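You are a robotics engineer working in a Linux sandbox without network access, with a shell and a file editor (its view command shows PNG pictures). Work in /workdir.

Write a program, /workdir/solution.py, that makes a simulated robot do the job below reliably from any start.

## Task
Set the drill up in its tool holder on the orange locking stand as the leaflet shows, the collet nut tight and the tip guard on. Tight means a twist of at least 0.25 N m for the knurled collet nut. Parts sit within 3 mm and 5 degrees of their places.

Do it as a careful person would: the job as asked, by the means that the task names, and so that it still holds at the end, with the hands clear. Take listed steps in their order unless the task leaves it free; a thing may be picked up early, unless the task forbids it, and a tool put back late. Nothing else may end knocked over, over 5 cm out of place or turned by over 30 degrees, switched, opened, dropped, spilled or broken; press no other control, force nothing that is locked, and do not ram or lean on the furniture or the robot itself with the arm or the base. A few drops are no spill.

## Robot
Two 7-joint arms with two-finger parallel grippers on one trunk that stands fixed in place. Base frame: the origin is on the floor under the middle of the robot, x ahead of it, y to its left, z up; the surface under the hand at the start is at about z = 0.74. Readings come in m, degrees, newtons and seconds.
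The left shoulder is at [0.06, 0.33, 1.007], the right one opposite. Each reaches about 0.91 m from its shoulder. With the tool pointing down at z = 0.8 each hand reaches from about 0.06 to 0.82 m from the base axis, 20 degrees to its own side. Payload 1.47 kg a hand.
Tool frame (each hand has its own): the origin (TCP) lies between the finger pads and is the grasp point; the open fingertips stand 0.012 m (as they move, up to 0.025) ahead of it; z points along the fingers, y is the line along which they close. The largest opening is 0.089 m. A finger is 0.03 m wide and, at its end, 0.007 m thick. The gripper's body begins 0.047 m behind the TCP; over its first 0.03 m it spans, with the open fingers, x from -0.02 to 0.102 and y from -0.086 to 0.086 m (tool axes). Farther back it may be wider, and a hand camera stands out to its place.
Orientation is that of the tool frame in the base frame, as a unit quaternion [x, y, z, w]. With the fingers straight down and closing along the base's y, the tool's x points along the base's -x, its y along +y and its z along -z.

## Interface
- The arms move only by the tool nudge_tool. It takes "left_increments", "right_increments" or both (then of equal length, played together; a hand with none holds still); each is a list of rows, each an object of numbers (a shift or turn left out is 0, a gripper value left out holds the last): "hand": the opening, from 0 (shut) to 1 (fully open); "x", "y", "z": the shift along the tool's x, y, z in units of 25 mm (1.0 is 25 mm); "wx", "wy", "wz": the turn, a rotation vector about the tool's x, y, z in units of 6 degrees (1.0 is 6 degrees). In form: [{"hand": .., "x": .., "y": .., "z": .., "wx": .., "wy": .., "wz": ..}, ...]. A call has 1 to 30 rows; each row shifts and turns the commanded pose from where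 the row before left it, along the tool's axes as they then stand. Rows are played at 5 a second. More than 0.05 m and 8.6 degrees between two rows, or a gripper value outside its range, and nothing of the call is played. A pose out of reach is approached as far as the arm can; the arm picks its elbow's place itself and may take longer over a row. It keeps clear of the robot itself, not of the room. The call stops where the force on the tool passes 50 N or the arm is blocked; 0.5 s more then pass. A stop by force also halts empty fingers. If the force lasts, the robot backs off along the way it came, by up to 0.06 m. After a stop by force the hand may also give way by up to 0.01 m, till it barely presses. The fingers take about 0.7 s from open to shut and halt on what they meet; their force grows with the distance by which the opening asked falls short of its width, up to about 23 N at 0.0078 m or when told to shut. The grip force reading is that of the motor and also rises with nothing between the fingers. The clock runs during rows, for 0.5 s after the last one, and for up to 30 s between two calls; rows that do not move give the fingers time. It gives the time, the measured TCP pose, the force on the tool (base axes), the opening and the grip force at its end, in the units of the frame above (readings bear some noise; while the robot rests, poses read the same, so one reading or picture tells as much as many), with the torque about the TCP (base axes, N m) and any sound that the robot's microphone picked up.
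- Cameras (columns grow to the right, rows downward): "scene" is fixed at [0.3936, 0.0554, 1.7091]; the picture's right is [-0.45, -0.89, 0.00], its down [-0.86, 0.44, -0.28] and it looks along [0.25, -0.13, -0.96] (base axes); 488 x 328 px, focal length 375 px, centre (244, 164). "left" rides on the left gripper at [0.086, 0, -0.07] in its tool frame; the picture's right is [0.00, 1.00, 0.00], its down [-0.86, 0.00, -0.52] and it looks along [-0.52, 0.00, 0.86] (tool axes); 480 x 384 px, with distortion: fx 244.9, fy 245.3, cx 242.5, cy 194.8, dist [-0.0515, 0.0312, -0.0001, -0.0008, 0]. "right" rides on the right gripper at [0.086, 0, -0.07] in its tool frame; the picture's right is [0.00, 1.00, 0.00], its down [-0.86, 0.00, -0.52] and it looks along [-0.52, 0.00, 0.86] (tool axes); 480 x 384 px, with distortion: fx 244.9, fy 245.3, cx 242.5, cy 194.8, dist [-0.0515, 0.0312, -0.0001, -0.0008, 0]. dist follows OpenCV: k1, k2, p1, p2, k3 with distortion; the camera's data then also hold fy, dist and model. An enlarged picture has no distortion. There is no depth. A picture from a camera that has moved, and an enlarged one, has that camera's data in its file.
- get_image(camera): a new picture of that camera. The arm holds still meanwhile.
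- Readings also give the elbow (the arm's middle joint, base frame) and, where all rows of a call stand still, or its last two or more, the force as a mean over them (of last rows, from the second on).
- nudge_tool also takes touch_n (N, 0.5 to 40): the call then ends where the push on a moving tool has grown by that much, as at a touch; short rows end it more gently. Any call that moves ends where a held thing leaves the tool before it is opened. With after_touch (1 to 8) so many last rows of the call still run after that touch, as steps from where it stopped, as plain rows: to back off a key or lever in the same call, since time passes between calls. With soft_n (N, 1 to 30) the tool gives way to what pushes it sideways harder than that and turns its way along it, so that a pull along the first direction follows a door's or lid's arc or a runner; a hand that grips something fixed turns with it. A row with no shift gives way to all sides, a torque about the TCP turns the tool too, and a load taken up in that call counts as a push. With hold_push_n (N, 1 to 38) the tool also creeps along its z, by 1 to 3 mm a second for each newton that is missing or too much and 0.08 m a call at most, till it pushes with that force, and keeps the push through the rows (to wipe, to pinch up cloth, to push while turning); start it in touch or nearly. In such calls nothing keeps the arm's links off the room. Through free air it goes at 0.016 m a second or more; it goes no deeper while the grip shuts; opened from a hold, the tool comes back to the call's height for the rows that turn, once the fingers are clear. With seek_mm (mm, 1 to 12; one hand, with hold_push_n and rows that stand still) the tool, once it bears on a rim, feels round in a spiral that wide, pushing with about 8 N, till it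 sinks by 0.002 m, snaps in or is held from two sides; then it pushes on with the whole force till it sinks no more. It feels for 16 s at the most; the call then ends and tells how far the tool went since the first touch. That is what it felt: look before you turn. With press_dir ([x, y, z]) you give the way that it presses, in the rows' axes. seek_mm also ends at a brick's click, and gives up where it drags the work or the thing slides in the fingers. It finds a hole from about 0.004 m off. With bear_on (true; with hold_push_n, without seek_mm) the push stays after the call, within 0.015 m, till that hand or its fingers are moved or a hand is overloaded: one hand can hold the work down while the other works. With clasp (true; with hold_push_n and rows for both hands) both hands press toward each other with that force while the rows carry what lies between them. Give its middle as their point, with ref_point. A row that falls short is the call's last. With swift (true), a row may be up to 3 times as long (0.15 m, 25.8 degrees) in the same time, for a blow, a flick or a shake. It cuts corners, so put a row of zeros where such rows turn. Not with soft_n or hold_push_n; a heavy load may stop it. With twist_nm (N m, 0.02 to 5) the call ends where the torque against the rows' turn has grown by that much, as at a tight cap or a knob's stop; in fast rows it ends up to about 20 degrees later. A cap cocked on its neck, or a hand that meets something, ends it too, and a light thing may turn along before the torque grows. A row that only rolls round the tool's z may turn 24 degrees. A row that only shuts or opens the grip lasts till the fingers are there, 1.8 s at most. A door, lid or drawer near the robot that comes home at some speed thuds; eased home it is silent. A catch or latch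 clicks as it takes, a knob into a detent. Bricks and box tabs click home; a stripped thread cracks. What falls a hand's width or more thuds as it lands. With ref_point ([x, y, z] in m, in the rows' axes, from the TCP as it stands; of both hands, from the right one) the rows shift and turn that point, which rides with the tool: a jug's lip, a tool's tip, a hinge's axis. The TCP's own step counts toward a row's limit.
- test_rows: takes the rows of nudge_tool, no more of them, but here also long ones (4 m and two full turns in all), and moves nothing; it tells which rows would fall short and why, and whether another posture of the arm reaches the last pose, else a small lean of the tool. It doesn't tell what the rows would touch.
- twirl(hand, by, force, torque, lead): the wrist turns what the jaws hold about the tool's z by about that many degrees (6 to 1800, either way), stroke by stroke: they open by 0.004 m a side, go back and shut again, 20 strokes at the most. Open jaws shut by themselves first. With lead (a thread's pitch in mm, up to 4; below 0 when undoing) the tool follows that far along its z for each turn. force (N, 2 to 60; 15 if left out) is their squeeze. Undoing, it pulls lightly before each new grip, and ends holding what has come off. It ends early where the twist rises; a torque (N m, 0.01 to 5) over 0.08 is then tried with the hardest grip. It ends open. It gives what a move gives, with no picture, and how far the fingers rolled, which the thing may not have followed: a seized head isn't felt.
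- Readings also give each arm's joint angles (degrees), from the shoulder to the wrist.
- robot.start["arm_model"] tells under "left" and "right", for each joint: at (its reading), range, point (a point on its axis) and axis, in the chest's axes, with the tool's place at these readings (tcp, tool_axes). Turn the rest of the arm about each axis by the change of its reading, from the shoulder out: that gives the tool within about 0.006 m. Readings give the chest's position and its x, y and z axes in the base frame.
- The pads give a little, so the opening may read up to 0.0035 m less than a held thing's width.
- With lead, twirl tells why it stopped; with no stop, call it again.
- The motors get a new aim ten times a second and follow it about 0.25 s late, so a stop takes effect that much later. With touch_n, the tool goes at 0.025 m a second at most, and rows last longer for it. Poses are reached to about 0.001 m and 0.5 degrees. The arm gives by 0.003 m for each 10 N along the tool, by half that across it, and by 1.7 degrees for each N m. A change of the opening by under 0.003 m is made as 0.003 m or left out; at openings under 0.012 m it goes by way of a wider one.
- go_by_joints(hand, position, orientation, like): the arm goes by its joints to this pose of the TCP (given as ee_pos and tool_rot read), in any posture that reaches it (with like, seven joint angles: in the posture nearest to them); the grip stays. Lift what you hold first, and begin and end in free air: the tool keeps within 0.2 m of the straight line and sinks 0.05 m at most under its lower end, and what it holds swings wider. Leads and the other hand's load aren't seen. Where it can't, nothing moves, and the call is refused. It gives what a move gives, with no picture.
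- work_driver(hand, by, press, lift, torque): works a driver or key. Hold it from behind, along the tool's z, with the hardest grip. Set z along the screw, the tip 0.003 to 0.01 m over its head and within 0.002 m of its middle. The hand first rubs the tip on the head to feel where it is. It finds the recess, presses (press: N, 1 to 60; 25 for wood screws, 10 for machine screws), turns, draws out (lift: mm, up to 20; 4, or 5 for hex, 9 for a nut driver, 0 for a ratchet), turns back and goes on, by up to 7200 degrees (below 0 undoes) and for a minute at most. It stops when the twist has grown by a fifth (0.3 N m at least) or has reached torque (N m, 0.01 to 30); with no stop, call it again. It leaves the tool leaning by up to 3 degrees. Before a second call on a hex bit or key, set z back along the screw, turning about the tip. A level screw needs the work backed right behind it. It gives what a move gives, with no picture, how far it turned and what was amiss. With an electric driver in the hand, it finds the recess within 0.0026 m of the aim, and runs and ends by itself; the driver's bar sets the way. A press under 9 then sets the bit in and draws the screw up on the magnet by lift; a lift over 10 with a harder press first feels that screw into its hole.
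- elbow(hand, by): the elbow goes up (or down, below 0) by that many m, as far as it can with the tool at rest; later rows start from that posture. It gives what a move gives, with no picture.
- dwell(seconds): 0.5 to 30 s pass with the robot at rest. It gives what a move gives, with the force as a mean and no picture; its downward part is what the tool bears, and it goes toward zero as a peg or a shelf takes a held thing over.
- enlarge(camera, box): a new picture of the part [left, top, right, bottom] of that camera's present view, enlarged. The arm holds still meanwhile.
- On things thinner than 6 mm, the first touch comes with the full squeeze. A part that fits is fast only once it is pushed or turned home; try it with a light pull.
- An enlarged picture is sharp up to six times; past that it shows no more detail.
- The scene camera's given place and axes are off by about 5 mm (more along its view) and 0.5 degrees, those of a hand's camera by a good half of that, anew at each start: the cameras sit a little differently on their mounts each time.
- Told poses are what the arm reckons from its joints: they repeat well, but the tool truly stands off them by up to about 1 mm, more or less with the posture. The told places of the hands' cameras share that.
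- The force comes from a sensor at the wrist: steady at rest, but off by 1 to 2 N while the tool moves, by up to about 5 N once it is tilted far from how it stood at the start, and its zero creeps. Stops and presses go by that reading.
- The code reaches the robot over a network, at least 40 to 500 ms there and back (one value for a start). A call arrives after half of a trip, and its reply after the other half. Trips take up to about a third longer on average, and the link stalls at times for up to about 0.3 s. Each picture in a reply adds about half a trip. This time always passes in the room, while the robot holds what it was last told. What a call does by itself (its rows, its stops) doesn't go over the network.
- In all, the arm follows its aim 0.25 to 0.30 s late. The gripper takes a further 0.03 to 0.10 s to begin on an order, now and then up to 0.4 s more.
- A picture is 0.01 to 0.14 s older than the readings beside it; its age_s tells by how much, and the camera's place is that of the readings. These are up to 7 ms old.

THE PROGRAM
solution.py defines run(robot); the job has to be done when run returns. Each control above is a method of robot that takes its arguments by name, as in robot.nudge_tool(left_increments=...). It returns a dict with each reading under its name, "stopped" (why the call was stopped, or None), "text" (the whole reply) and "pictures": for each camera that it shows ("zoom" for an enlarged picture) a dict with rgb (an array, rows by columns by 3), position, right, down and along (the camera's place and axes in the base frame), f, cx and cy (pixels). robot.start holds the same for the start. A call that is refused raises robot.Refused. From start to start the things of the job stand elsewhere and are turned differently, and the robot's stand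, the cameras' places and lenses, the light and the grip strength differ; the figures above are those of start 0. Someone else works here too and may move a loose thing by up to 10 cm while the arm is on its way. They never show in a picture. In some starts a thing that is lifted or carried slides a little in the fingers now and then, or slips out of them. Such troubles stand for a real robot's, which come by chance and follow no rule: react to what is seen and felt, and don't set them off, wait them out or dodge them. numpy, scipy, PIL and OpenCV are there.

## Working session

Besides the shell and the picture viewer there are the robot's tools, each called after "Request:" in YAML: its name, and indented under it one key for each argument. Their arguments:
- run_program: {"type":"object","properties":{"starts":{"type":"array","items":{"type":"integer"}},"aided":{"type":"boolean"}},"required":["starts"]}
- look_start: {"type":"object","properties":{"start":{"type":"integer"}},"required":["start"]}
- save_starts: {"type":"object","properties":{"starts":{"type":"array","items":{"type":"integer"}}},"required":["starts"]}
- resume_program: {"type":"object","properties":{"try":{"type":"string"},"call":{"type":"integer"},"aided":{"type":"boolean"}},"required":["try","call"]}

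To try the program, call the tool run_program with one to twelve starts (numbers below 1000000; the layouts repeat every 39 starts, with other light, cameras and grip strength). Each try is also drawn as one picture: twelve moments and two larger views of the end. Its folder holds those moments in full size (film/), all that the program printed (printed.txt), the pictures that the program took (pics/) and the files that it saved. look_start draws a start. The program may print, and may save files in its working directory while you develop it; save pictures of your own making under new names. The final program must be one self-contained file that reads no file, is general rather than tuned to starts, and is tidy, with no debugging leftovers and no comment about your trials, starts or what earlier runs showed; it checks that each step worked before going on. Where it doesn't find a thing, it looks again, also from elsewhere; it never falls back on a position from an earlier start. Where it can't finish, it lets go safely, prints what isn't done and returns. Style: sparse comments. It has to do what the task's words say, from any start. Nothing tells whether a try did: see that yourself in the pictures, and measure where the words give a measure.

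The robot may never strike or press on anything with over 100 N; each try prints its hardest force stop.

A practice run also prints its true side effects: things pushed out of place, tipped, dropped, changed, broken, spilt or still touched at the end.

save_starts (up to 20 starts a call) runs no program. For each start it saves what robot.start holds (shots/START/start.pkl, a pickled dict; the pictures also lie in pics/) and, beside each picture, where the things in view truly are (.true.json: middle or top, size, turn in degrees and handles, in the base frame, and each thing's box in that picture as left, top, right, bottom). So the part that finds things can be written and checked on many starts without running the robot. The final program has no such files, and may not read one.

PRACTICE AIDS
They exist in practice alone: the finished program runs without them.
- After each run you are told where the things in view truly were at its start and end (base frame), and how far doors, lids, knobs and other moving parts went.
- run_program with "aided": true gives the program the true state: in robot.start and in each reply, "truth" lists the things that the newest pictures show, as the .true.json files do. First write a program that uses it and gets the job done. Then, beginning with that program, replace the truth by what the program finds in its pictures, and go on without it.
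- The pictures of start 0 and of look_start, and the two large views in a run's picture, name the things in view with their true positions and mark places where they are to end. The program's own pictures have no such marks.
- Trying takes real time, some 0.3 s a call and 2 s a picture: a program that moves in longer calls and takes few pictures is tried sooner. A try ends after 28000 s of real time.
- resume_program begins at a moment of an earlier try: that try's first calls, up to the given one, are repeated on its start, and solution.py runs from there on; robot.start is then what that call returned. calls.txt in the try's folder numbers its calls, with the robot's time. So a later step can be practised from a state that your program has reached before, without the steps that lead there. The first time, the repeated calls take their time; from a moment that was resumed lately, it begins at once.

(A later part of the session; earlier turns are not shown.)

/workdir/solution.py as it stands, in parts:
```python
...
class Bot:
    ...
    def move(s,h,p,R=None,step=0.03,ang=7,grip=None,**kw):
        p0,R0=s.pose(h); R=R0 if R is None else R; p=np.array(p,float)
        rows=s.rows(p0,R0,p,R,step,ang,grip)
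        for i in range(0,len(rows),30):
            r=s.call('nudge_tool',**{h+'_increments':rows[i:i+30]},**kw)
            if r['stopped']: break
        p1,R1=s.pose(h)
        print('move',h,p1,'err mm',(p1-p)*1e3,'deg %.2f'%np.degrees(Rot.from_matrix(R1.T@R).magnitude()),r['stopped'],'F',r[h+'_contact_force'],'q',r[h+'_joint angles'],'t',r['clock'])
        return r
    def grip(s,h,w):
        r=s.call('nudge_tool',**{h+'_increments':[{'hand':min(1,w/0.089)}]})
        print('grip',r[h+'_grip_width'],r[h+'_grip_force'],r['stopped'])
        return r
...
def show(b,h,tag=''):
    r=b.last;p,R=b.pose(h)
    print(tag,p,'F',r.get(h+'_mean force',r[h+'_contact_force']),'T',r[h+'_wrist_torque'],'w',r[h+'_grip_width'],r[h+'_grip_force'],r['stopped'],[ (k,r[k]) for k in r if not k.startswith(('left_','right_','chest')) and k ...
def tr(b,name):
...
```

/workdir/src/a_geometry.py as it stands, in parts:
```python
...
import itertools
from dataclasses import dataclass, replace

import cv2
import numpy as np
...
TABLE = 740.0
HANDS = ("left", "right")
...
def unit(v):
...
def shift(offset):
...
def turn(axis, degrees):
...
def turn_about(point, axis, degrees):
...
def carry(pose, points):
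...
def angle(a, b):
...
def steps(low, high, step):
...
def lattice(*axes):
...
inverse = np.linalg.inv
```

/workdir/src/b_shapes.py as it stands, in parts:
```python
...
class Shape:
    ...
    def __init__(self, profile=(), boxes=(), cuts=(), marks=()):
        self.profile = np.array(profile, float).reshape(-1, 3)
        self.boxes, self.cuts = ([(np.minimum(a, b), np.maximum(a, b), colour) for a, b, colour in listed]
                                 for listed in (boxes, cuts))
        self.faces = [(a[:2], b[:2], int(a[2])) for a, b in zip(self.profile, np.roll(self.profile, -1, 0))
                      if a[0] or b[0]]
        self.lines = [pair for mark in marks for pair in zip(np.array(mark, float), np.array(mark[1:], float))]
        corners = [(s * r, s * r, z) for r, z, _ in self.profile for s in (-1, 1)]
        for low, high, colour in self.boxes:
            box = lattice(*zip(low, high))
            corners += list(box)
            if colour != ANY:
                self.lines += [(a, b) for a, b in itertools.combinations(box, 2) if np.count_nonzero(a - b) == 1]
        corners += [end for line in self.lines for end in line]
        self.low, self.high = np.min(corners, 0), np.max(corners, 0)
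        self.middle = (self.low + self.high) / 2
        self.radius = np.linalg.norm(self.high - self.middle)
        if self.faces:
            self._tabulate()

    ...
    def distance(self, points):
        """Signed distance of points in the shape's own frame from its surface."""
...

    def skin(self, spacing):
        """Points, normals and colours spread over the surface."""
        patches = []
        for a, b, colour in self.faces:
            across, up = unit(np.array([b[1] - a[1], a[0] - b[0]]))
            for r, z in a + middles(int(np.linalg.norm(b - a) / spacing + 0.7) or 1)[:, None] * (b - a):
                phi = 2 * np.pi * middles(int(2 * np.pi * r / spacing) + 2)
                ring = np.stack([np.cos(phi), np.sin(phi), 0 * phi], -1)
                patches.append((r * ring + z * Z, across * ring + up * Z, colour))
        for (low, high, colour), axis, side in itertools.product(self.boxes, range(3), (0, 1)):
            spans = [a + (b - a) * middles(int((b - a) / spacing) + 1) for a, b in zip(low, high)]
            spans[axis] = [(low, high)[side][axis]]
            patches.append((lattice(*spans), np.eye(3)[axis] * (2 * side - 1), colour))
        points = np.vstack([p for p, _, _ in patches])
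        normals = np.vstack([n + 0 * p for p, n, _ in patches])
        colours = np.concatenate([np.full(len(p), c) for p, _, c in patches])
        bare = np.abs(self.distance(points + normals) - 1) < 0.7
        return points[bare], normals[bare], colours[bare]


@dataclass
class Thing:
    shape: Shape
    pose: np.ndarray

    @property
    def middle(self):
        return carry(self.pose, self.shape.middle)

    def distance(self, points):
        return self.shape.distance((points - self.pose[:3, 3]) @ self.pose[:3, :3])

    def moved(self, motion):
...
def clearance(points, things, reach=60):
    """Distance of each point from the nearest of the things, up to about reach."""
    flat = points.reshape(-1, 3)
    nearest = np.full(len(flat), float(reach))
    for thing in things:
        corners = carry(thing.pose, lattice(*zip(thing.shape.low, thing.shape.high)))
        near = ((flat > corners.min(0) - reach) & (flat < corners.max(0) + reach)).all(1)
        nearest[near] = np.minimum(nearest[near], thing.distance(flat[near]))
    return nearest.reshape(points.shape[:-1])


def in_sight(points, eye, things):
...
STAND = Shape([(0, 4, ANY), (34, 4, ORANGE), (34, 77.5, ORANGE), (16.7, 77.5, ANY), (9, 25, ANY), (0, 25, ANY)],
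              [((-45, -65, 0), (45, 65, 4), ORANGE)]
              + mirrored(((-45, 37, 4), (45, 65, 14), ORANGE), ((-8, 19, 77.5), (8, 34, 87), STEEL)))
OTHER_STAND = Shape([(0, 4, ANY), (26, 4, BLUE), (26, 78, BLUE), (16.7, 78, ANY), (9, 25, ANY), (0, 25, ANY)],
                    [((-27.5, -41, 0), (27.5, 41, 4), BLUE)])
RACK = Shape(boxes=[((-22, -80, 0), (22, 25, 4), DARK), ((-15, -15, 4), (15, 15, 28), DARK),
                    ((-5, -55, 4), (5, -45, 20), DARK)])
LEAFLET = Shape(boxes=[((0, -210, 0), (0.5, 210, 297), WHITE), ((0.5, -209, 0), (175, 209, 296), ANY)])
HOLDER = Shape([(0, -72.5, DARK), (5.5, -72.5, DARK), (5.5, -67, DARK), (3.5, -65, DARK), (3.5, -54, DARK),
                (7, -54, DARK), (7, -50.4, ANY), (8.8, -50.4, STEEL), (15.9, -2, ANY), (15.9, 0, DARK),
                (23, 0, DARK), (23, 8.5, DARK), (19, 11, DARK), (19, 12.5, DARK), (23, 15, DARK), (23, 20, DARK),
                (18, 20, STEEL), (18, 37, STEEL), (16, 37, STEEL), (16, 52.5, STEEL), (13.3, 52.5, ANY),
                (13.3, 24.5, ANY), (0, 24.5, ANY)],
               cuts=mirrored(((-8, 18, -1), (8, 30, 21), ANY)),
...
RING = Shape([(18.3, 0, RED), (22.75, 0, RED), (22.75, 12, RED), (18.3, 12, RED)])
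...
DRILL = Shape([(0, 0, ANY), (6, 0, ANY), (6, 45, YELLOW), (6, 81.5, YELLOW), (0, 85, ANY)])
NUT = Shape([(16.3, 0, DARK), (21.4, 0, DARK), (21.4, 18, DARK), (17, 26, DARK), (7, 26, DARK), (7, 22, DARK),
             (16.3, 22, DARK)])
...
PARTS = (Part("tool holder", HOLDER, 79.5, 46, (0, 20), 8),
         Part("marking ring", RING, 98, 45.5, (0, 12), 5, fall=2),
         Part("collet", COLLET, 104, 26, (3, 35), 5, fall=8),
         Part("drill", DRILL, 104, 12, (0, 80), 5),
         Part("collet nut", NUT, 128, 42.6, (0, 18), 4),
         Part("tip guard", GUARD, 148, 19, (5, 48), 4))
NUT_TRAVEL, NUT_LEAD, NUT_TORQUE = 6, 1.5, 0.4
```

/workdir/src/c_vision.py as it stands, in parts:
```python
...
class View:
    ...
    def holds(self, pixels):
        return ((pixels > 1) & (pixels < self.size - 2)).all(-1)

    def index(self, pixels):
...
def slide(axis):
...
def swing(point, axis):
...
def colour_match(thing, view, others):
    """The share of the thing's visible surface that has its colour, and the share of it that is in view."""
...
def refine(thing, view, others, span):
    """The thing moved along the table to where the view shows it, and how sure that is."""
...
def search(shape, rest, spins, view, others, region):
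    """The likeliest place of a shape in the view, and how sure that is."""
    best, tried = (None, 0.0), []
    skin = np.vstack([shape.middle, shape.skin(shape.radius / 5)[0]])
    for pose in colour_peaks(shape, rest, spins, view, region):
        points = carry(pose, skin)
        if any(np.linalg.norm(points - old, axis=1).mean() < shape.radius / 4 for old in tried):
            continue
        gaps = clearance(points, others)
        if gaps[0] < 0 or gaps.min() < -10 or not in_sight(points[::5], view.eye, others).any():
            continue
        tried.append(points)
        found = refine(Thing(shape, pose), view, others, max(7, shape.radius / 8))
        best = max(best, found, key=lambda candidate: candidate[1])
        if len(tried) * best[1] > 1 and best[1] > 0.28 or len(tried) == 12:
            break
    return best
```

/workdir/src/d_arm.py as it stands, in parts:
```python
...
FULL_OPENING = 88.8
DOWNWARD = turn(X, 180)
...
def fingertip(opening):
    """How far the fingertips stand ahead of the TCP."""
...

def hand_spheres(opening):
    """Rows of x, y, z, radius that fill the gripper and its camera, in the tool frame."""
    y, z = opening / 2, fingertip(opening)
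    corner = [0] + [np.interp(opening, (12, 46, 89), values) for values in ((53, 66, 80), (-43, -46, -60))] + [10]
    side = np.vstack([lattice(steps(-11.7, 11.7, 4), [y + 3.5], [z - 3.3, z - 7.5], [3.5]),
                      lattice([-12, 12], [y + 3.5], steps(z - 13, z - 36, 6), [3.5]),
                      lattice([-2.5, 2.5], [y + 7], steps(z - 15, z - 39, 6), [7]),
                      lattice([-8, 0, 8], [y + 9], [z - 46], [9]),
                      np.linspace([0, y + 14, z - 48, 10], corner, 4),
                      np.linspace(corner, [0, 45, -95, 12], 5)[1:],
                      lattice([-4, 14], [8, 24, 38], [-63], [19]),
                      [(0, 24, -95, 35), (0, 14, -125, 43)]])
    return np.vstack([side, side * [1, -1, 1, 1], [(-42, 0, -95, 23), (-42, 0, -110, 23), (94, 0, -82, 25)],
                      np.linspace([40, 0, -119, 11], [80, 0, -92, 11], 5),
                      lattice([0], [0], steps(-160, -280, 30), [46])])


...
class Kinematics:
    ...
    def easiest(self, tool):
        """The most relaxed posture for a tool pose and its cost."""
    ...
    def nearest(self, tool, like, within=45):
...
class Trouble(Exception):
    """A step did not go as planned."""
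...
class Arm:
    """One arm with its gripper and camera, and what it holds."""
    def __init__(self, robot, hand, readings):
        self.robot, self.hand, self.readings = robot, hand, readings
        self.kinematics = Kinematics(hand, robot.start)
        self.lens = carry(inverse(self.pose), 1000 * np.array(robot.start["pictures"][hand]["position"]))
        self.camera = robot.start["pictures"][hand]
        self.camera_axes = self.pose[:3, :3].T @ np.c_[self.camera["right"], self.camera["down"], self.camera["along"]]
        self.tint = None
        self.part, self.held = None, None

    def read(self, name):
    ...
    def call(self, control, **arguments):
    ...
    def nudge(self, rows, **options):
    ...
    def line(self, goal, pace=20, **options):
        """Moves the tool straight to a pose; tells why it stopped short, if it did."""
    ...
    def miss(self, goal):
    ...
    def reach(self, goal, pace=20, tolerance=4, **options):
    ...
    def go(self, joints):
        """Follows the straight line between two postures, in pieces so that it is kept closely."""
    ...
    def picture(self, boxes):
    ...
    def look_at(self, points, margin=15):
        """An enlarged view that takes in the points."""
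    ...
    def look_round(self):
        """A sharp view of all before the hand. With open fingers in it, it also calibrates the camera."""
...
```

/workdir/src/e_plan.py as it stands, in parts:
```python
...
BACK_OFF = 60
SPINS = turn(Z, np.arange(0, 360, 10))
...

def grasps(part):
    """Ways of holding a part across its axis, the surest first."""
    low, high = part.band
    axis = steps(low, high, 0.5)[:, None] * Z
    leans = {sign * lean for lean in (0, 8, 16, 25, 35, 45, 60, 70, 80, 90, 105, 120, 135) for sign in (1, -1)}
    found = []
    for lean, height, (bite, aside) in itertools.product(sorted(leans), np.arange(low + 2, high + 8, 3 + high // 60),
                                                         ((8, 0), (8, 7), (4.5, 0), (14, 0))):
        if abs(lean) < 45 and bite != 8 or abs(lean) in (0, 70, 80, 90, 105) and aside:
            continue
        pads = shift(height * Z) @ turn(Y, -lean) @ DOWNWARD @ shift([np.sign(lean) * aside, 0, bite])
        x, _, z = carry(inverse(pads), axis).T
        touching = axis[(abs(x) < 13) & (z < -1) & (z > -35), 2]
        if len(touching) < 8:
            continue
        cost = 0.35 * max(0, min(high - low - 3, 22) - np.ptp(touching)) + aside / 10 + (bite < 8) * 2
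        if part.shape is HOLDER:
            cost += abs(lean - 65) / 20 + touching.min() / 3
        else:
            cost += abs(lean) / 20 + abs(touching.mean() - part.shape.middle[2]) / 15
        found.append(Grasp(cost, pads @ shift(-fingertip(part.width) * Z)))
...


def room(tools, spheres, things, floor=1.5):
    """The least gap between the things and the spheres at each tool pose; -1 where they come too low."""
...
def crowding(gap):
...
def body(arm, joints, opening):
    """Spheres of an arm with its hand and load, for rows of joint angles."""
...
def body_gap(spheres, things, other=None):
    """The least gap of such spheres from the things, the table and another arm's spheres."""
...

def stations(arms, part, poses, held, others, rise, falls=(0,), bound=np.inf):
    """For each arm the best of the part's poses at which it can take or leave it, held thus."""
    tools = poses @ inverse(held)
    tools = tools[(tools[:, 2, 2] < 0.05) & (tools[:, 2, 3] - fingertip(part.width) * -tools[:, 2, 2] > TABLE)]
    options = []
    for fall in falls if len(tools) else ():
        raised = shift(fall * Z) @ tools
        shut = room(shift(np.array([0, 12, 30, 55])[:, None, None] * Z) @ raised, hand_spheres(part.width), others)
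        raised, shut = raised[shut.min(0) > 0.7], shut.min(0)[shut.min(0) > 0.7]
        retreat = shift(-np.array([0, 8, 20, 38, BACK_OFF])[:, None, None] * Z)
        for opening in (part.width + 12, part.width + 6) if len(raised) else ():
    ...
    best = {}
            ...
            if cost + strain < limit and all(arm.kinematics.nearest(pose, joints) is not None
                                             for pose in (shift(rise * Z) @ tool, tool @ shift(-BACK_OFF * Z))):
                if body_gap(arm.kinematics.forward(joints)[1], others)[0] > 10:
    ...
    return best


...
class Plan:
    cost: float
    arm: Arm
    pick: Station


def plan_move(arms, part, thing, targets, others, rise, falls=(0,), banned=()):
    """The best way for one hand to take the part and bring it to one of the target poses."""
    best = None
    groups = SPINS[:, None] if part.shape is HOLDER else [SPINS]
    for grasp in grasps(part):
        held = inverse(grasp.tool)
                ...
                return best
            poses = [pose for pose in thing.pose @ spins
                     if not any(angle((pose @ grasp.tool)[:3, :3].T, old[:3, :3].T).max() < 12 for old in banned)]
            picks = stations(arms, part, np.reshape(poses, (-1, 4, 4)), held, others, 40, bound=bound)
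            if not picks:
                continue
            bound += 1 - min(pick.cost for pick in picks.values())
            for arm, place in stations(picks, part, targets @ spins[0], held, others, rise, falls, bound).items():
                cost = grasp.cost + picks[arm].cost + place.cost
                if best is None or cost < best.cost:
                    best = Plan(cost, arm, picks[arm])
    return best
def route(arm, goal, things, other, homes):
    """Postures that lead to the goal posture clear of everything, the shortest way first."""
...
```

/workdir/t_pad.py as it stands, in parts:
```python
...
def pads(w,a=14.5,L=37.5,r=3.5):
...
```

```bash
cd /workdir && python3 - <<'EOF'
s=open('src/a_geometry.py').read()
s=s.replace("from dataclasses import dataclass, replace\n","from dataclasses import dataclass\nfrom functools import lru_cache\n")
open('src/a_geometry.py','w').write(s)
s=open('src/d_arm.py').read()
s=s.replace("def hand_spheres(opening):","@lru_cache(maxsize=64)\ndef hand_spheres(opening):")
open('src/d_arm.py','w').write(s)
s=open('src/b_shapes.py').read()
s=s.replace("    def skin(self, spacing):","    @lru_cache(maxsize=None)\n    def skin(self, spacing):")
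s=s.replace("""        near = ((flat > corners.min(0) - reach) & (flat < corners.max(0) + reach)).all(1)
        nearest[near] = np.minimum(nearest[near], thing.distance(flat[near]))
""","""        near = np.arange(len(flat))
        for axis, low, high in zip(range(3), corners.min(0) - reach, corners.max(0) + reach):
            along = flat[near, axis]
            near = near[(along > low) & (along < high)]
        if len(near):
            nearest[near] = np.minimum(nearest[near], thing.distance(flat[near]))
""")
s=s.replace("""        corners = carry(thing.pose, lattice(*zip(thing.shape.low, thing.shape.high)))
""","""        corners = carry(thing.pose, thing.shape.corners)
""")
s=s.replace("""        self.middle = (self.low + self.high) / 2
""","""        self.corners = lattice(*zip(self.low, self.high))
        self.middle = (self.low + self.high) / 2
""")
open('src/b_shapes.py','w').write(s)
s=open('src/c_vision.py').read()
s=s.replace("""        return ((pixels > 1) & (pixels < self.size - 2)).all(-1)
""","""        u, v = pixels[..., 0], pixels[..., 1]
        return (u > 1) & (v > 1) & (u < self.size[0] - 2) & (v < self.size[1] - 2)
""")
s=s.replace("""        gaps = clearance(points, others)
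        if gaps[0] < 0 or gaps.min() < -10 or not in_sight(points[::5], view.eye, others).any():
            continue
        tried.append(points)
        found = refine(Thing(shape, pose), view, others, max(7, shape.radius / 8))
        best = max(best, found, key=lambda candidate: candidate[1])
""","""        if clashes(pose, 10) or not in_sight(points[::5], view.eye, others).any():
            continue
        tried.append(points)
        thing, sureness = refine(Thing(shape, pose), view, others, max(7, shape.radius / 8))
        if sureness > best[1] and not clashes(thing.pose, 7):
            best = thing, sureness
""")
s=s.replace("""    best, tried = (None, 0.0), []
    skin = np.vstack([shape.middle, shape.skin(shape.radius / 5)[0]])
""","""    def clashes(pose, depth):
        return clearance(carry(pose, shape.middle), others) < 0 or clearance(carry(pose, skin), others).min() < -depth

    best, tried, skin = (None, 0.0), [], shape.skin(shape.radius / 5)[0]
""")
open('src/c_vision.py','w').write(s)
s=open('src/e_plan.py').read()
s=s.replace("def grasps(part):","@lru_cache(maxsize=None)\ndef grasps(part):")
s=s.replace("""    arm: Arm
    pick: Station
""","""    arm: Arm
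    grasp: Grasp
    pick: Station
""").replace("Plan(cost, arm, picks[arm])","Plan(cost, arm, grasp, picks[arm])")
s=s.replace("def plan_move(arms, part, thing, targets, others, rise, falls=(0,), banned=()):","def plan_move(arms, part, choices, thing, goal, others, banned):")
s=s.replace("for grasp in grasps(part):","for grasp in choices:")
s=s.replace("stations(picks, part, targets @ spins[0], held, others, rise, falls, bound)","stations(picks, part, goal.turned(spins[0]), held, others, bound)")
s=s.replace("picks = stations(arms, part, np.reshape(poses, (-1, 4, 4)), held, others, 40, bound=bound)","picks = stations(arms, part, Place(np.reshape(poses, (-1, 4, 4)), 40), held, others, bound)")
s=s.replace("def stations(arms, part, poses, held, others, rise, falls=(0,), bound=np.inf):","def stations(arms, part, place, held, others, bound=60):")
s=s.replace('''    """For each arm the best of the part's poses at which it can take or leave it, held thus."""
    tools = poses @ inverse(held)''','''    """For each arm the best way to take or leave a part, held thus, at a place."""
    tools = place.poses @ inverse(held)''')
s=s.replace("for fall in falls if len(tools) else ():","for fall in steps(0, place.fall, 3) if len(tools) else ():")
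s=s.replace("shift(rise * Z) @ tool, tool","shift(place.rise * Z) @ tool, tool")
s=s.replace('''@dataclass
class Station:''','''@dataclass
class Place:
    poses: np.ndarray   # of the part, all equally good
    rise: float         # how far above them the hand must be able to start
    fall: float = 0

    def turned(self, spin):
        return Place(self.poses @ spin, self.rise, self.fall)


@dataclass
class Station:''')
s=s.replace('''            poses = [pose for pose in thing.pose @ spins
                     if not any(angle((pose @ grasp.tool)[:3, :3].T, old[:3, :3].T).max() < 12 for old in banned)]
            picks = stations(arms, part, Place(np.reshape(poses, (-1, 4, 4)), 40), held, others, bound)
''','''            poses = thing.pose @ spins
            for tool in banned:
                poses = poses[angle((poses @ grasp.tool)[:, :3, 1:3].swapaxes(1, 2), tool[:3, 1:3].T).max(1) > 12]
            picks = stations(arms, part, Place(poses, 40), held, others, bound)
''')
s=s.replace("""    tools = tools[(tools[:, 2, 2] < 0.05) & (tools[:, 2, 3] - fingertip(part.width) * -tools[:, 2, 2] > TABLE)]
""","""    tools = tools[(tools[:, 2, 2] < 0.05) & (carry(tools, fingertip(part.width) * Z)[:, 2] > TABLE)]
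""")
s=s.replace('''"""The best way for one hand to take the part and bring it to one of the target poses."""''','''"""The best way for one hand to take the part and bring it to the goal."""''')
s=s.replace('''        shut = room(shift(np.array([0, 12, 30, 55])[:, None, None] * Z) @ raised, hand_spheres(part.width), others)
        raised, shut = raised[shut.min(0) > 0.7], shut.min(0)[shut.min(0) > 0.7]
''','''        raised = raised[crowding(room(raised, hand_spheres(part.width), others)) < bound]
        lifts = shift(np.array([0, 12, 30, 55])[:, None, None] * Z)
        shut = room(lifts @ raised, hand_spheres(part.width), others).min(0)
''')
open('src/e_plan.py','w').write(s)
EOF
cat > src/f_job.py <<'EOF'
# ---------------------------------------------------------------- the job

ON_TABLE = shift(TABLE * Z)
FIXTURES = {"leaflet": (LEAFLET, ON_TABLE @ turn(Y, 27), range(-45, 46, 5)),
            "orange stand": (STAND, ON_TABLE, range(0, 180, 15)),
            "blue stand": (OTHER_STAND, ON_TABLE, range(0, 180, 30)),
            "drill rack": (RACK, ON_TABLE, range(0, 360, 15))}
WORK_AREA = ((290, 930), (-600, 600))
LOOKOUTS = ((600, 190, 1220, 25), (470, 130, 1200, 20), (620, 360, 1200, 25), (400, 330, 1150, 10))
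SURE = 0.25


def lying(shape):
    return shift((TABLE + (21.5 if shape is HOLDER else shape.high[0])) * Z) @ turn(Y, 90) @ turn(Z, 90)


def rests(shape):
    """The ways a part can lie on the table, the usual one first, each with the turns that differ."""
    upright = (ON_TABLE, [0])
    inverted = (shift((TABLE + shape.high[2]) * Z) @ turn(X, 180), [0])
    on_side = (lying(shape), range(0, 360, 12 if shape.radius > 40 else 24))
    return {HOLDER: [on_side], DRILL: [on_side], RING: [upright]}.get(shape, [upright, on_side, inverted])


def centred(held, grip):
    """A part's pose in the tool frame once the pads have squared it up."""
    axis = held[:3, 2]
    pivot = held[:3, 3] + axis * (axis @ (grip - held[:3, 3]))
    squared = turn_about(pivot, unit(np.cross(Y, axis)), np.degrees(np.arcsin(axis[1])))
    return shift(-pivot * Y) @ squared @ held


class Job:
    def __init__(self, robot):
        self.robot = robot
        readings = dict(robot.start)
        self.arms = [Arm(robot, hand, readings) for hand in HANDS]
        self.things = {}   # fixtures and loose parts, by name
        self.seated = {}   # height over the table of each part that is in place
        self.banned = []   # grasps that failed

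    # ---- what is where

    def seat(self, height):
        return self.things["orange stand"].pose @ shift(height * Z)

    def assembly(self):
        return [Thing(part.shape, self.seat(height)) for part, height in self.seated.items()]

    def others(self, *names):
        return [thing for name, thing in self.things.items() if name not in names] + self.assembly()

    def loose(self):
        return [part for part in PARTS if part not in self.seated and all(arm.part is not part for arm in self.arms)]

    def find(self, name, shape, ways, views, region):
        """Searches the views for a thing; each find is checked against all views."""
        others, best = self.others(name), (SURE, None)
        for rest, spins in ways:
            for view in views:
                thing, sureness = search(shape, rest, spins, view, others, region)
                if thing and sureness > SURE / 2:
                    sureness += sum(refine(thing, v, others, 7)[1] for v in views if v is not view) / 3
                    best = max(best, (sureness, thing), key=lambda option: option[0])
            if best[0] > 2 * SURE:
                break
        if best[1]:
            self.things[name] = best[1]

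    def recheck(self, name, views, span=7):
        """Corrects a known thing's place from the views; forgets a loose part that is plainly gone."""
        thing, others = self.things[name], self.others(name)
        visible, view = max(((colour_match(thing, view, others)[1], view) for view in views), key=lambda v: v[0])
        if visible > 0.15:
            found, sureness = refine(thing, view, others, span)
            if sureness > SURE * min(1.0, visible / 0.6) ** 0.5:
                self.things[name] = found
                return True
        if visible > 0.7 and name not in FIXTURES:
            del self.things[name]
        return False

    def missing(self):
        return [name for name in [*FIXTURES, *(part.name for part in self.loose())] if name not in self.things]

    def study(self, views, region=WORK_AREA):
        for name in list(self.things):
            self.recheck(name, views)
        for name, (shape, rest, spins) in FIXTURES.items():
            if name not in self.things:
                self.find(name, shape, [(rest, spins)], views, region)
        for part in sorted(self.loose(), key=lambda part: -part.shape.radius):
            if part.name not in self.things and part.shape is DRILL and "drill rack" in self.things:
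                self.things[part.name] = Thing(DRILL, self.things["drill rack"].pose @ shift(4 * Z))
                if not self.recheck(part.name, views):
                    self.things.pop(part.name, None)
            if part.name not in self.things:
                self.find(part.name, part.shape, rests(part.shape), views, region)

    def lookout(self, arm, x, y, z, lean):
        tool = turn(Y, -lean) @ DOWNWARD
        return shift((x, y * arm.kinematics.side, z) - carry(tool, arm.lens)) @ tool

    def survey(self):
        """Looks the table over from above, from further places for as long as something is missing."""
        for spot in LOOKOUTS:
            for arm in sorted(self.arms, key=lambda arm: arm.pose[1, 3] * arm.kinematics.side):
                self.travel(arm, self.lookout(arm, *spot))
                arm.grip(FULL_OPENING)
            self.study([arm.look_round() for arm in self.arms])
            if not self.missing():
                return

    # ---- getting about

    def parking(self, arm):
        return shift([350, 430 * arm.kinematics.side, 1070]) @ DOWNWARD

    def travel(self, arm, tool, like=None):
        if arm.miss(tool) < 3:
            return
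        joints = arm.kinematics.easiest(tool)[0] if like is None else arm.kinematics.nearest(tool, like, 90)
        if joints is None:
            raise Trouble(f"the {arm.hand} arm cannot reach its goal")
        other = next(a for a in self.arms if a is not arm)
        homes = [arm.kinematics.easiest(pose)[0] for pose in (self.lookout(arm, *LOOKOUTS[1]), self.parking(arm))]
        for _ in range(3):
            way = next(route(arm, joints, self.others(), body(other, other.joints, other.opening)[0], homes), None)
            if way is None:
                break
            try:
                for posture in way:
                    arm.go(posture)
                return
            except self.robot.Refused:
                arm.reach(shift(30 * Z) @ arm.pose, touch_n=5)
        raise Trouble(f"the {arm.hand} arm has no free way")

    def make_way_for(self, arm):
        for other in self.arms:
            if other is not arm:
                self.travel(other, self.parking(other))

    def lift(self, arm, heights=(110, 70, 40, 20)):
        for height in heights:
            if arm.kinematics.nearest(shift(height * Z) @ arm.pose, arm.joints) is not None:
                arm.reach(shift(height * Z) @ arm.pose, pace=12, tolerance=15)
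                return

    def let_go(self, arm, opening):
        arm.part = None
        arm.grip(opening)
        arm.reach(arm.pose @ shift(-BACK_OFF * Z), pace=10, tolerance=15)

    # ---- taking a part

    def plan(self, part, goal, old=None):
        thing, others = self.things[part.name], self.others(part.name)
        if old:
            plan = plan_move([old.arm], part, [old.grasp], thing, goal, others, self.banned)
            if plan and plan.cost < old.cost + 1.5:
                return plan
        return plan_move(self.arms, part, grasps(part), thing, goal, others, self.banned)

    def look_closely(self, arm, part):
        """Measures the part and its neighbours from nearby; tells whether the part was where expected."""
        thing = self.things[part.name]
        view = arm.look_at(carry(thing.pose, thing.shape.corners), margin=35)
        for name in [name for name in self.things if name not in (part.name, "leaflet")]:
            self.recheck(name, [view])
        found = self.recheck(part.name, [view], 9)
        if not found:
            self.things.pop(part.name, None)
        if self.missing():
            self.survey()
            return False
        return True

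    def take(self, part, goal):
        """Picks the part up in a way that lets it be put at the goal; None if there is no such way."""
        plan, seen = None, False
        for _ in range(6):
            if part.name not in self.things:
                raise Trouble(f"the {part.name} is not to be seen")
            plan = self.plan(part, goal, plan)
            if plan is None:
                return None
            arm, pick = plan.arm, plan.pick
            hover = pick.tool @ shift(-BACK_OFF * Z)
            if seen and arm.miss(hover) < 25:
                break
            self.make_way_for(arm)
            self.travel(arm, hover, pick.joints)
            arm.grip(pick.opening)
            seen = self.look_closely(arm, part)
        else:
            raise Trouble(f"the {part.name} could not be made out")
        self.banned.append(pick.tool)
        arm.grip(pick.opening)
        arm.reach(hover, tolerance=1.5)
        arm.reach(pick.tool @ shift(-20 * Z), pace=10, tolerance=1, touch_n=4)
        arm.reach(pick.tool, pace=5, tolerance=1, touch_n=4)
        arm.grip(0)
        if not -4 < arm.opening - part.width < 2.5:
            opening = arm.opening
            self.let_go(arm, pick.opening)
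            raise Trouble(f"the fingers shut to {opening:.0f} mm on the {part.name}")
        self.banned.pop()
        held = inverse(arm.pose) @ self.things.pop(part.name).pose
        arm.part, arm.held = part, centred(held, (fingertip(part.width) - 10) * Z)
        self.lift(arm)
        return arm

    # ---- putting it down

    def measure_load(self, arm, view, others):
        """Finds how the part now sits between the pads."""
        tool, load = arm.pose, arm.load
        down = unit(-Z + tool[:3, 1] * tool[2, 1])
        grip = carry(tool, (fingertip(arm.part.width) - 10) * Z)
        motions = [slide(down), slide(np.cross(down, tool[:3, 1])), swing(grip, tool[:3, 1])]
        motion, matched = fit_edges([load], [view], motions, [10, 2, 6], others, sigmas=[3, 0.3, 1])
        if matched > SURE:
            arm.held = inverse(tool) @ motion @ load.pose
        return matched > SURE

    def measure_stand(self, view, others):
        """Centres the stand's axis on what the view shows of it and of the parts in it."""
        stand = self.things["orange stand"]
        motions = [slide(X), slide(Y), swing(stand.middle, Z)]
        motion, matched = fit_edges([*self.assembly()[::-1], stand], [view], motions, [7, 7, 0], others, [9, 9, 1])
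        if matched > SURE / 2:
            self.things["orange stand"] = stand.moved(motion)
        return matched > SURE / 2

    def station(self, arm, place, others):
        station = stations([arm], arm.part, place, arm.held, others).get(arm)
        if station is None:
            raise Trouble(f"the {arm.part.name} cannot be put down the way it is held")
        return station

    def free_place(self, part, rest):
        """Poses for a part on clear spots of the table in front of the robot."""
        spots = lattice(steps(400, 520, 30), steps(-300, 300, 40), [TABLE + 10])
        gaps = clearance(spots, self.others(part.name), 140)
        spots = spots[np.argsort(np.abs(spots[:, 1]) / 20 - gaps)[:2]] * [1, 1, 0]
        if abs(rest[2, 2]) > 0.5:
            return Place((shift(spots)[:, None] @ rest @ SPINS[::3]).reshape(-1, 4, 4), 50)
        rolls = turn(Z, [0, 180]) if part.shape is HOLDER else SPINS[::3]
        return Place((shift(spots)[:, None, None] @ SPINS[::4, None] @ rest @ rolls).reshape(-1, 4, 4), 50)

    def set_down(self, arm, place):
        part = arm.part
        station = self.station(arm, place, self.others())
        self.travel(arm, shift(place.rise * Z) @ station.tool, station.joints)
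        pose = station.tool @ arm.held
        self.measure_load(arm, arm.look_at(carry(arm.load.pose, part.shape.corners)), self.others())
        tool = pose @ inverse(arm.held)
        arm.reach(shift(15 * Z) @ tool, touch_n=5)
        arm.line(shift(-5 * Z) @ tool, pace=2, touch_n=3)
        self.things[part.name] = arm.load
        self.things[part.name].pose[2, 3] = pose[2, 3]
        self.let_go(arm, station.opening)

    def goal(self, part):
        top = max(thing.pose[2, 3] + thing.shape.high[2] for thing in [self.things["orange stand"], *self.assembly()])
        spins = turn(Z, [0, 180]) if part.shape is HOLDER else SPINS
        return Place(self.seat(part.seat) @ spins, top - (TABLE + part.seat + part.shape.low[2]) + 25, part.fall)

    def aim(self, arm, spin):
        """Measures the held part and the stand in one view; gives the tool pose that seats the part."""
        part = arm.part
        seat = self.seat(part.seat)
        corners = np.vstack([carry(arm.load.pose, part.shape.corners), carry(seat, part.shape.corners),
                             carry(self.seat(77), lattice([-34, 34], [-34, 34], [0]))])
        view = arm.look_at(corners, margin=8)
        if not self.measure_load(arm, view, self.others()):
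            raise Trouble(f"the {part.name} is not seen in the fingers")
        loose = [thing for name, thing in self.things.items() if name != "orange stand"]
        if not self.measure_stand(view, [arm.load, *loose]):
            raise Trouble("the stand is not seen from above it")
        return self.seat(part.seat) @ spin @ inverse(arm.held)

    def insert(self, arm):
        part, goal = arm.part, self.goal(arm.part)
        if part.shape is HOLDER:
            goal = Place(goal.poses, goal.rise)
        station = self.station(arm, goal, self.others())
        spin = inverse(self.seat(part.seat)) @ shift(-station.fall * Z) @ station.tool @ arm.held
        self.travel(arm, shift((goal.rise - station.fall) * Z) @ station.tool, station.joints)
        mouth = goal.rise - 25
        for attempt in range(4):
            for height in (mouth + 20, mouth + 5, mouth + 5):
                tool = self.aim(arm, spin)
                if height < mouth + 10 and arm.miss(shift(height * Z) @ tool) < 1:
                    break
                arm.reach(shift((mouth + 5) * Z) @ tool, pace=5, tolerance=0.6, touch_n=5)
            station = self.station(arm, Place((tool @ arm.held)[None], 0, part.fall), self.others())
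            if self.lower(arm, tool, mouth, station.fall, attempt):
                return self.let_go(arm, station.opening)
            arm.reach(shift((mouth + 8) * Z) @ tool, pace=5)
        raise Trouble(f"the {part.name} does not go in")

    def lower(self, arm, tool, mouth, fall, attempt):
        """Lowers the held part by touch; tells whether it went all the way."""
        def left():
            return arm.pose[2, 3] - tool[2, 3] - fall

        part, end = arm.part, fall or -3
        for height in steps(mouth - 4, end, 22):
            if arm.line(shift(height * Z) @ tool, pace=2.5, touch_n=part.push):
                break
        if left() > 2.5 and part.shape is HOLDER:
            for twist in (3, -3, 6, -6):
                turned = turn_about(self.seat(0)[:3, 3], Z, twist) @ tool
                arm.reach(shift((left() + 2) * Z) @ turned, pace=2)
                arm.line(shift(end * Z) @ turned, pace=2, touch_n=part.push)
                if left() < 2.5:
                    break
        elif left() > 2.5 and attempt:
            arm.nudge([{}], hold_push_n=part.push + 2, seek_mm=3, press_dir=(-arm.pose[2, :3]).tolist())
        return left() < 2.5

    # ---- checking and tightening

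    def height_of(self, arm, part):
        """How high the part sits on the stand's axis, or None if it is not seen there."""
        thing = Thing(part.shape, self.seat(self.seated.get(part, part.seat)))
        others = [other for other in self.others() if other.shape is not part.shape]
        corners = np.vstack([carry(thing.pose, part.shape.corners), carry(self.seat(77), STAND.corners * [1, 0.6, 0])])
        view = arm.look_at(corners, margin=10)
        loose = [other for name, other in self.things.items() if name != "orange stand"]
        self.measure_stand(view, loose if part in self.seated else [thing, *loose])
        thing = Thing(part.shape, self.seat(self.seated.get(part, part.seat)))
        motion, matched = fit_edges([thing], [view], [slide(Z)], [12], others)
        thing = thing.moved(motion)
        return thing.pose[2, 3] - TABLE if matched > SURE and colour_match(thing, view, others)[0] > 0.3 else None

    def install(self, part):
        arm = self.take(part, self.goal(part))
        if arm is None:
            return self.rearrange(part)
        self.insert(arm)
        height = self.height_of(arm, part)
        if height is None or abs(height - part.seat) > 2.5:
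            raise Trouble(f"the {part.name} is not in its place")
        self.seated[part] = part.seat

    def rearrange(self, part):
        """Moves a part that cannot go straight to its place to a clear spot, turned the right way if possible."""
        for rest in [rests(part.shape)[0][0], lying(part.shape)]:
            place = self.free_place(part, rest)
            arm = self.take(part, place)
            if arm:
                return self.set_down(arm, place)
        raise Trouble(f"the {part.name} cannot be grasped where it is")

    def tighten(self, nut):
        held = inverse(shift((5 + fingertip(nut.width)) * Z) @ DOWNWARD)
        others = [thing for thing in self.others() if thing.shape is not NUT]
        options = stations(self.arms, nut, Place(self.seat(self.seated[nut]) @ SPINS, BACK_OFF), held, others)
        if not options:
            raise Trouble("no hand can reach the nut from above")
        arm = min(options, key=lambda arm: options[arm].cost)
        tool = options[arm].tool
        self.make_way_for(arm)
        self.travel(arm, shift(BACK_OFF * Z) @ tool, options[arm].joints)
        arm.grip(nut.width + 14)
        self.height_of(arm, nut)
        tool[:2, 3] = self.seat(0)[:2, 3]
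        arm.reach(shift(20 * Z) @ tool, pace=10, tolerance=1, touch_n=4)
        arm.reach(tool, pace=5, tolerance=0.7, touch_n=4)
        for _ in range(5):
            reply = arm.call("twirl", hand=arm.hand, by=1800, force=15, torque=NUT_TORQUE, lead=NUT_LEAD)
            tight = "rose to the torque" in reply["text"]
            if tight or reply["stopped"]:
                break
        self.let_go(arm, nut.width + 20)
        height = self.height_of(arm, nut)
        self.seated[nut] = height or self.seated[nut]
        if not tight or height is None or abs(height - nut.seat + NUT_TRAVEL) > 2:
            raise Trouble("the nut is not tight")
        self.seated[nut] = nut.seat - NUT_TRAVEL

    def recover(self):
        """Gets the hands free and clear, and looks again."""
        for arm in self.arms:
            if arm.part:
                self.lift(arm)
                self.set_down(arm, self.free_place(arm.part, rests(arm.part.shape)[0][0]))
            elif body_gap(body(arm, arm.joints, arm.opening), self.others())[0] < 25:
                arm.reach(arm.pose @ shift(-40 * Z), pace=10, tolerance=15)
        self.survey()

    def attempt(self, step, done, tries=6):
        for _ in range(tries):
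            try:
                if troubled:
                    pass
            except Trouble:
                pass

    def persist(self, step, done):
        troubled = False
        for _ in range(7):
            try:
                if troubled:
                    troubled = False
                    self.recover()
                if not done():
                    step()
                if done():
                    return True
            except (Trouble, self.robot.Refused) as trouble:
                print(f"{trouble}; trying again")
                troubled = True
        return False

    def work(self):
        """Does the steps in the leaflet's order; gives those that are not done."""
        tasks = [("find the stand", self.survey, lambda: "orange stand" in self.things)]
        for part in PARTS:
            tasks.append((f"fit the {part.name}", lambda p=part: self.install(p), lambda p=part: p in self.seated))
            if part.shape is NUT:
                tasks.append(("tighten the nut", lambda p=part: self.tighten(p),
                              lambda p=part: self.seated[p] == p.seat - NUT_TRAVEL))
        for index, (_, step, done) in enumerate(tasks):
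            self.banned = []
            if not self.persist(step, done):
                return [name for name, _, _ in tasks[index:]]
        return []

    def finish(self):
        for arm in self.arms:
            try:
                if arm.part:
                    self.recover()
                self.travel(arm, self.parking(arm))
            except (Trouble, self.robot.Refused) as trouble:
                print(trouble)


def run(robot):
    job = Job(robot)
    undone = job.work()
    job.finish()
    print("Not done: " + ", ".join(undone) if undone else "The drill is set up.")
EOF
python3 - <<'EOF'
s=open('/workdir/src/f_job.py').read()
a=s.index("    def attempt(self, step");b=s.index("    def persist(")
s=s[:a]+s[b:]
s=s.replace("""        if part.shape is HOLDER:
            goal = Place(goal.poses, goal.rise)
""","")
open('/workdir/src/f_job.py','w').write(s)
EOF
cat > dbg.py <<'EOF'
# ---- development logging
import pickle, sys, time, traceback
np.set_printoptions(precision=1, suppress=True, linewidth=200)
_L = open("log.txt", "w"); _S = dict(n=0, calls=0, job=None, truth=[], t0=time.time(), clock=0)
_NAMES = {v: k for k, v in list(globals().items()) if isinstance(v, Shape)}
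def _log(*a):
    print(f"[{_S['calls']} t{_S['clock']:.0f}]", *a, file=_L, flush=True)
def _stack():
    return ">".join(f.name for f in traceback.extract_stack() if hasattr(Job, f.name) and f.name not in ("work", "persist"))
class _Spy:
    def __init__(s, r): s._r = r; s.start = r.start; s.Refused = r.Refused
    def __getattr__(s, name):
        def f(**kw):
            _S["calls"] += 1
            try: r = getattr(s._r, name)(**kw)
            except s._r.Refused as e:
                _log("REFUSED", name, e); raise
            _S["clock"] = r.get("clock", _S["clock"])
            if r.get("truth"): _S["truth"] = r["truth"]
            h = kw.get("hand") or ("left" if "left_increments" in kw else "right" if "right_increments" in kw else None)
            if h:
                extra = {k: v for k, v in r.items() if not k.startswith(("left", "right", "chest")) and k not in ("text", "pictures", "stopped", "truth", "clock") and "allow a turn" not in k}
                _log(" ", name[:5], h[0], np.array(r[h + "_ee_pos"]) * 1e3, "F", r[h + "_contact_force"], "w%.1f" % (r[h + "_grip_width"] * 1e3),
                     {k: v for k, v in kw.items() if k in ("touch_n", "seek_mm")} or "", r["stopped"] or "", extra or "")
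                if r["stopped"] and "as much as was asked" not in r["stopped"]: _log("TEXT", r["text"][:300].replace("\n", " | "))
            return r
        return f
_view0 = Arm.view
def _view(self, picture):
    v = _view0(self, picture); job = _S["job"]; _S["n"] += 1; v.n = _S["n"]
    pic = dict(picture, rgb=np.clip(picture["rgb"] * min(1, 255 / picture["rgb"].max()) + .5, 0, 255).astype("u1"))
    pickle.dump(dict(pic=pic, cam=v.pose, tint=self.tint, tool=self.pose, opening=self.opening, hand=self.hand, stack=_stack(), truth=_S["truth"],
                     things={k: (_NAMES[t.shape], t.pose) for k, t in job.things.items()}, seated={_NAMES[p.shape]: h for p, h in job.seated.items()},
                     held=(_NAMES[self.part.shape], self.held) if self.part else None), open(f"v{v.n:03d}.pkl", "wb"))
    _log(f"VIEW {v.n}", _stack(), self.hand, "lens", self.lens)
    return v
Arm.view = _view
def _true(shape):
    key = {"HOLDER": "holder", "RING": "ring", "COLLET": "collet", "DRILL": "bit", "NUT": "nut", "GUARD": "guard"}.get(_NAMES.get(shape))
    return next((t for t in _S["truth"] if key and t["name"].endswith(key)), None)
def _err(th):
    t = _true(th.shape)
    return "" if not t else f"TRUTH err {th.middle - np.array(t['centre']) * 1e3} tilt {t['tilt']} est {angle(th.pose[:3, 2], Z):.1f}"
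_fit0 = fit_edges
def fit_edges(things, views, motions, spans, others=(), sigmas=None):
    m, q = _fit0(things, views, motions, spans, others, sigmas)
    caller = [f.name for f in traceback.extract_stack()[-4:-1]]
    if "search" not in caller and "find" not in caller and "<genexpr>" not in caller:
        th = things[-1].moved(m)
        _log("    fit", caller[-1], getattr(views[0], "n", ""), _NAMES.get(th.shape), th.middle, "d", th.middle - things[-1].middle, "%.1fdeg" % np.degrees(Rotation.from_matrix(m[:3, :3]).magnitude()), "q%.2f" % q, _err(th))
    return m, q
def _wrap(name):
    f0 = getattr(Job, name)
    def f(self, *a, **k):
        t = time.time(); r = f0(self, *a, **k)
        if name == "plan":
            if r is None: _log("PLAN none", a[0].name)
            else:
                H = r.grasp.tool; T = r.pick.tool
                _log("PLAN", a[0].name, r.arm.hand, "cost %.1f/%.1f" % (r.cost, r.pick.cost), "lean %.0f" % (angle(H[:3, 2], -Z) * np.sign(H[2, 0])), "tip", carry(H, fingertip(a[0].width) * Z), "yaw %.0f" % np.degrees(np.arctan2(T[1, 0], T[0, 0])), "open", r.pick.opening, "%.1fs" % (time.time() - t))
        elif name == "find":
            th = self.things.get(a[0]); _log("FIND", a[0], th and th.middle, th and th.pose[:3, 2], th and _err(th), "%.1fs" % (time.time() - t))
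        elif name == "station": _log("STATION", "cost %.1f" % r.cost, r.tool[:3, 3], "fall", r.fall, r.joints.round())
        else: _log(name.upper(), r)
        return r
    setattr(Job, name, f)
for _n in ("plan", "find", "station", "height_of", "lower"): _wrap(_n)
_init0 = Trouble.__init__
def _tinit(self, msg):
    _init0(self, msg); _log("TROUBLE", _stack(), msg)
Trouble.__init__ = _tinit
def run(robot):
    job = _S["job"] = Job(_Spy(robot))
    try:
        undone = job.work(); job.finish()
    except Exception:
        _log(traceback.format_exc()); raise
    print("Not done: " + ", ".join(undone) if undone else "The drill is set up.", "real %.0f s" % (time.time() - _S["t0"]))
EOF
python3 build.py dbg.py && python3 -c "import ast;ast.parse(open('solution.py').read())" && python3 -c "import sol"
```

```text
(no output)
```

Request:
run_program:
  starts: [8]
  aided: true

```text
start 8: the program ran to its end; ended at 1609 s after 1348 calls; force stops 0; side effects: none; picture: runs/011_start8/film.png
truly, at the start (base frame, m): tool holder middle [0.459, -0.121, 0.762], turned 89.0 degrees; marking ring middle [0.371, -0.07, 0.746], turned -68.0 degrees; collet middle [0.447, 0.166, 0.76], turned -62.0 degrees; drill bit middle [0.69, -0.275, 0.786], turned 180.0 degrees; tip guard middle [0.518, -0.134, 0.764], turned 162.0 degrees; knurled collet nut middle [0.753, -0.086, 0.753], turned 94.0 degrees
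truly, at the end (base frame, m): tool holder middle [0.63, -0.1, 0.809], turned 91.0 degrees; marking ring middle [0.63, -0.1, 0.844], turned -84.0 degrees; collet middle [0.63, -0.1, 0.864], turned -87.0 degrees; drill bit middle [0.63, -0.1, 0.886], turned -159.0 degrees; tip guard middle [0.63, -0.1, 0.912], turned 132.0 degrees; knurled collet nut middle [0.63, -0.1, 0.875], turned 44.0 degrees
the collet could not be made out; trying again
the tip guard is not in its place; trying again
the tip guard could not be made out; trying again
the tip guard could not be made out; trying again
the tip guard could not be made out; trying again
the tip guard could not be made out; trying again
the tip guard could not be made out; trying again
the tip guard could not be made out; trying again
Not done: fit the tip guard real 2614 s
```

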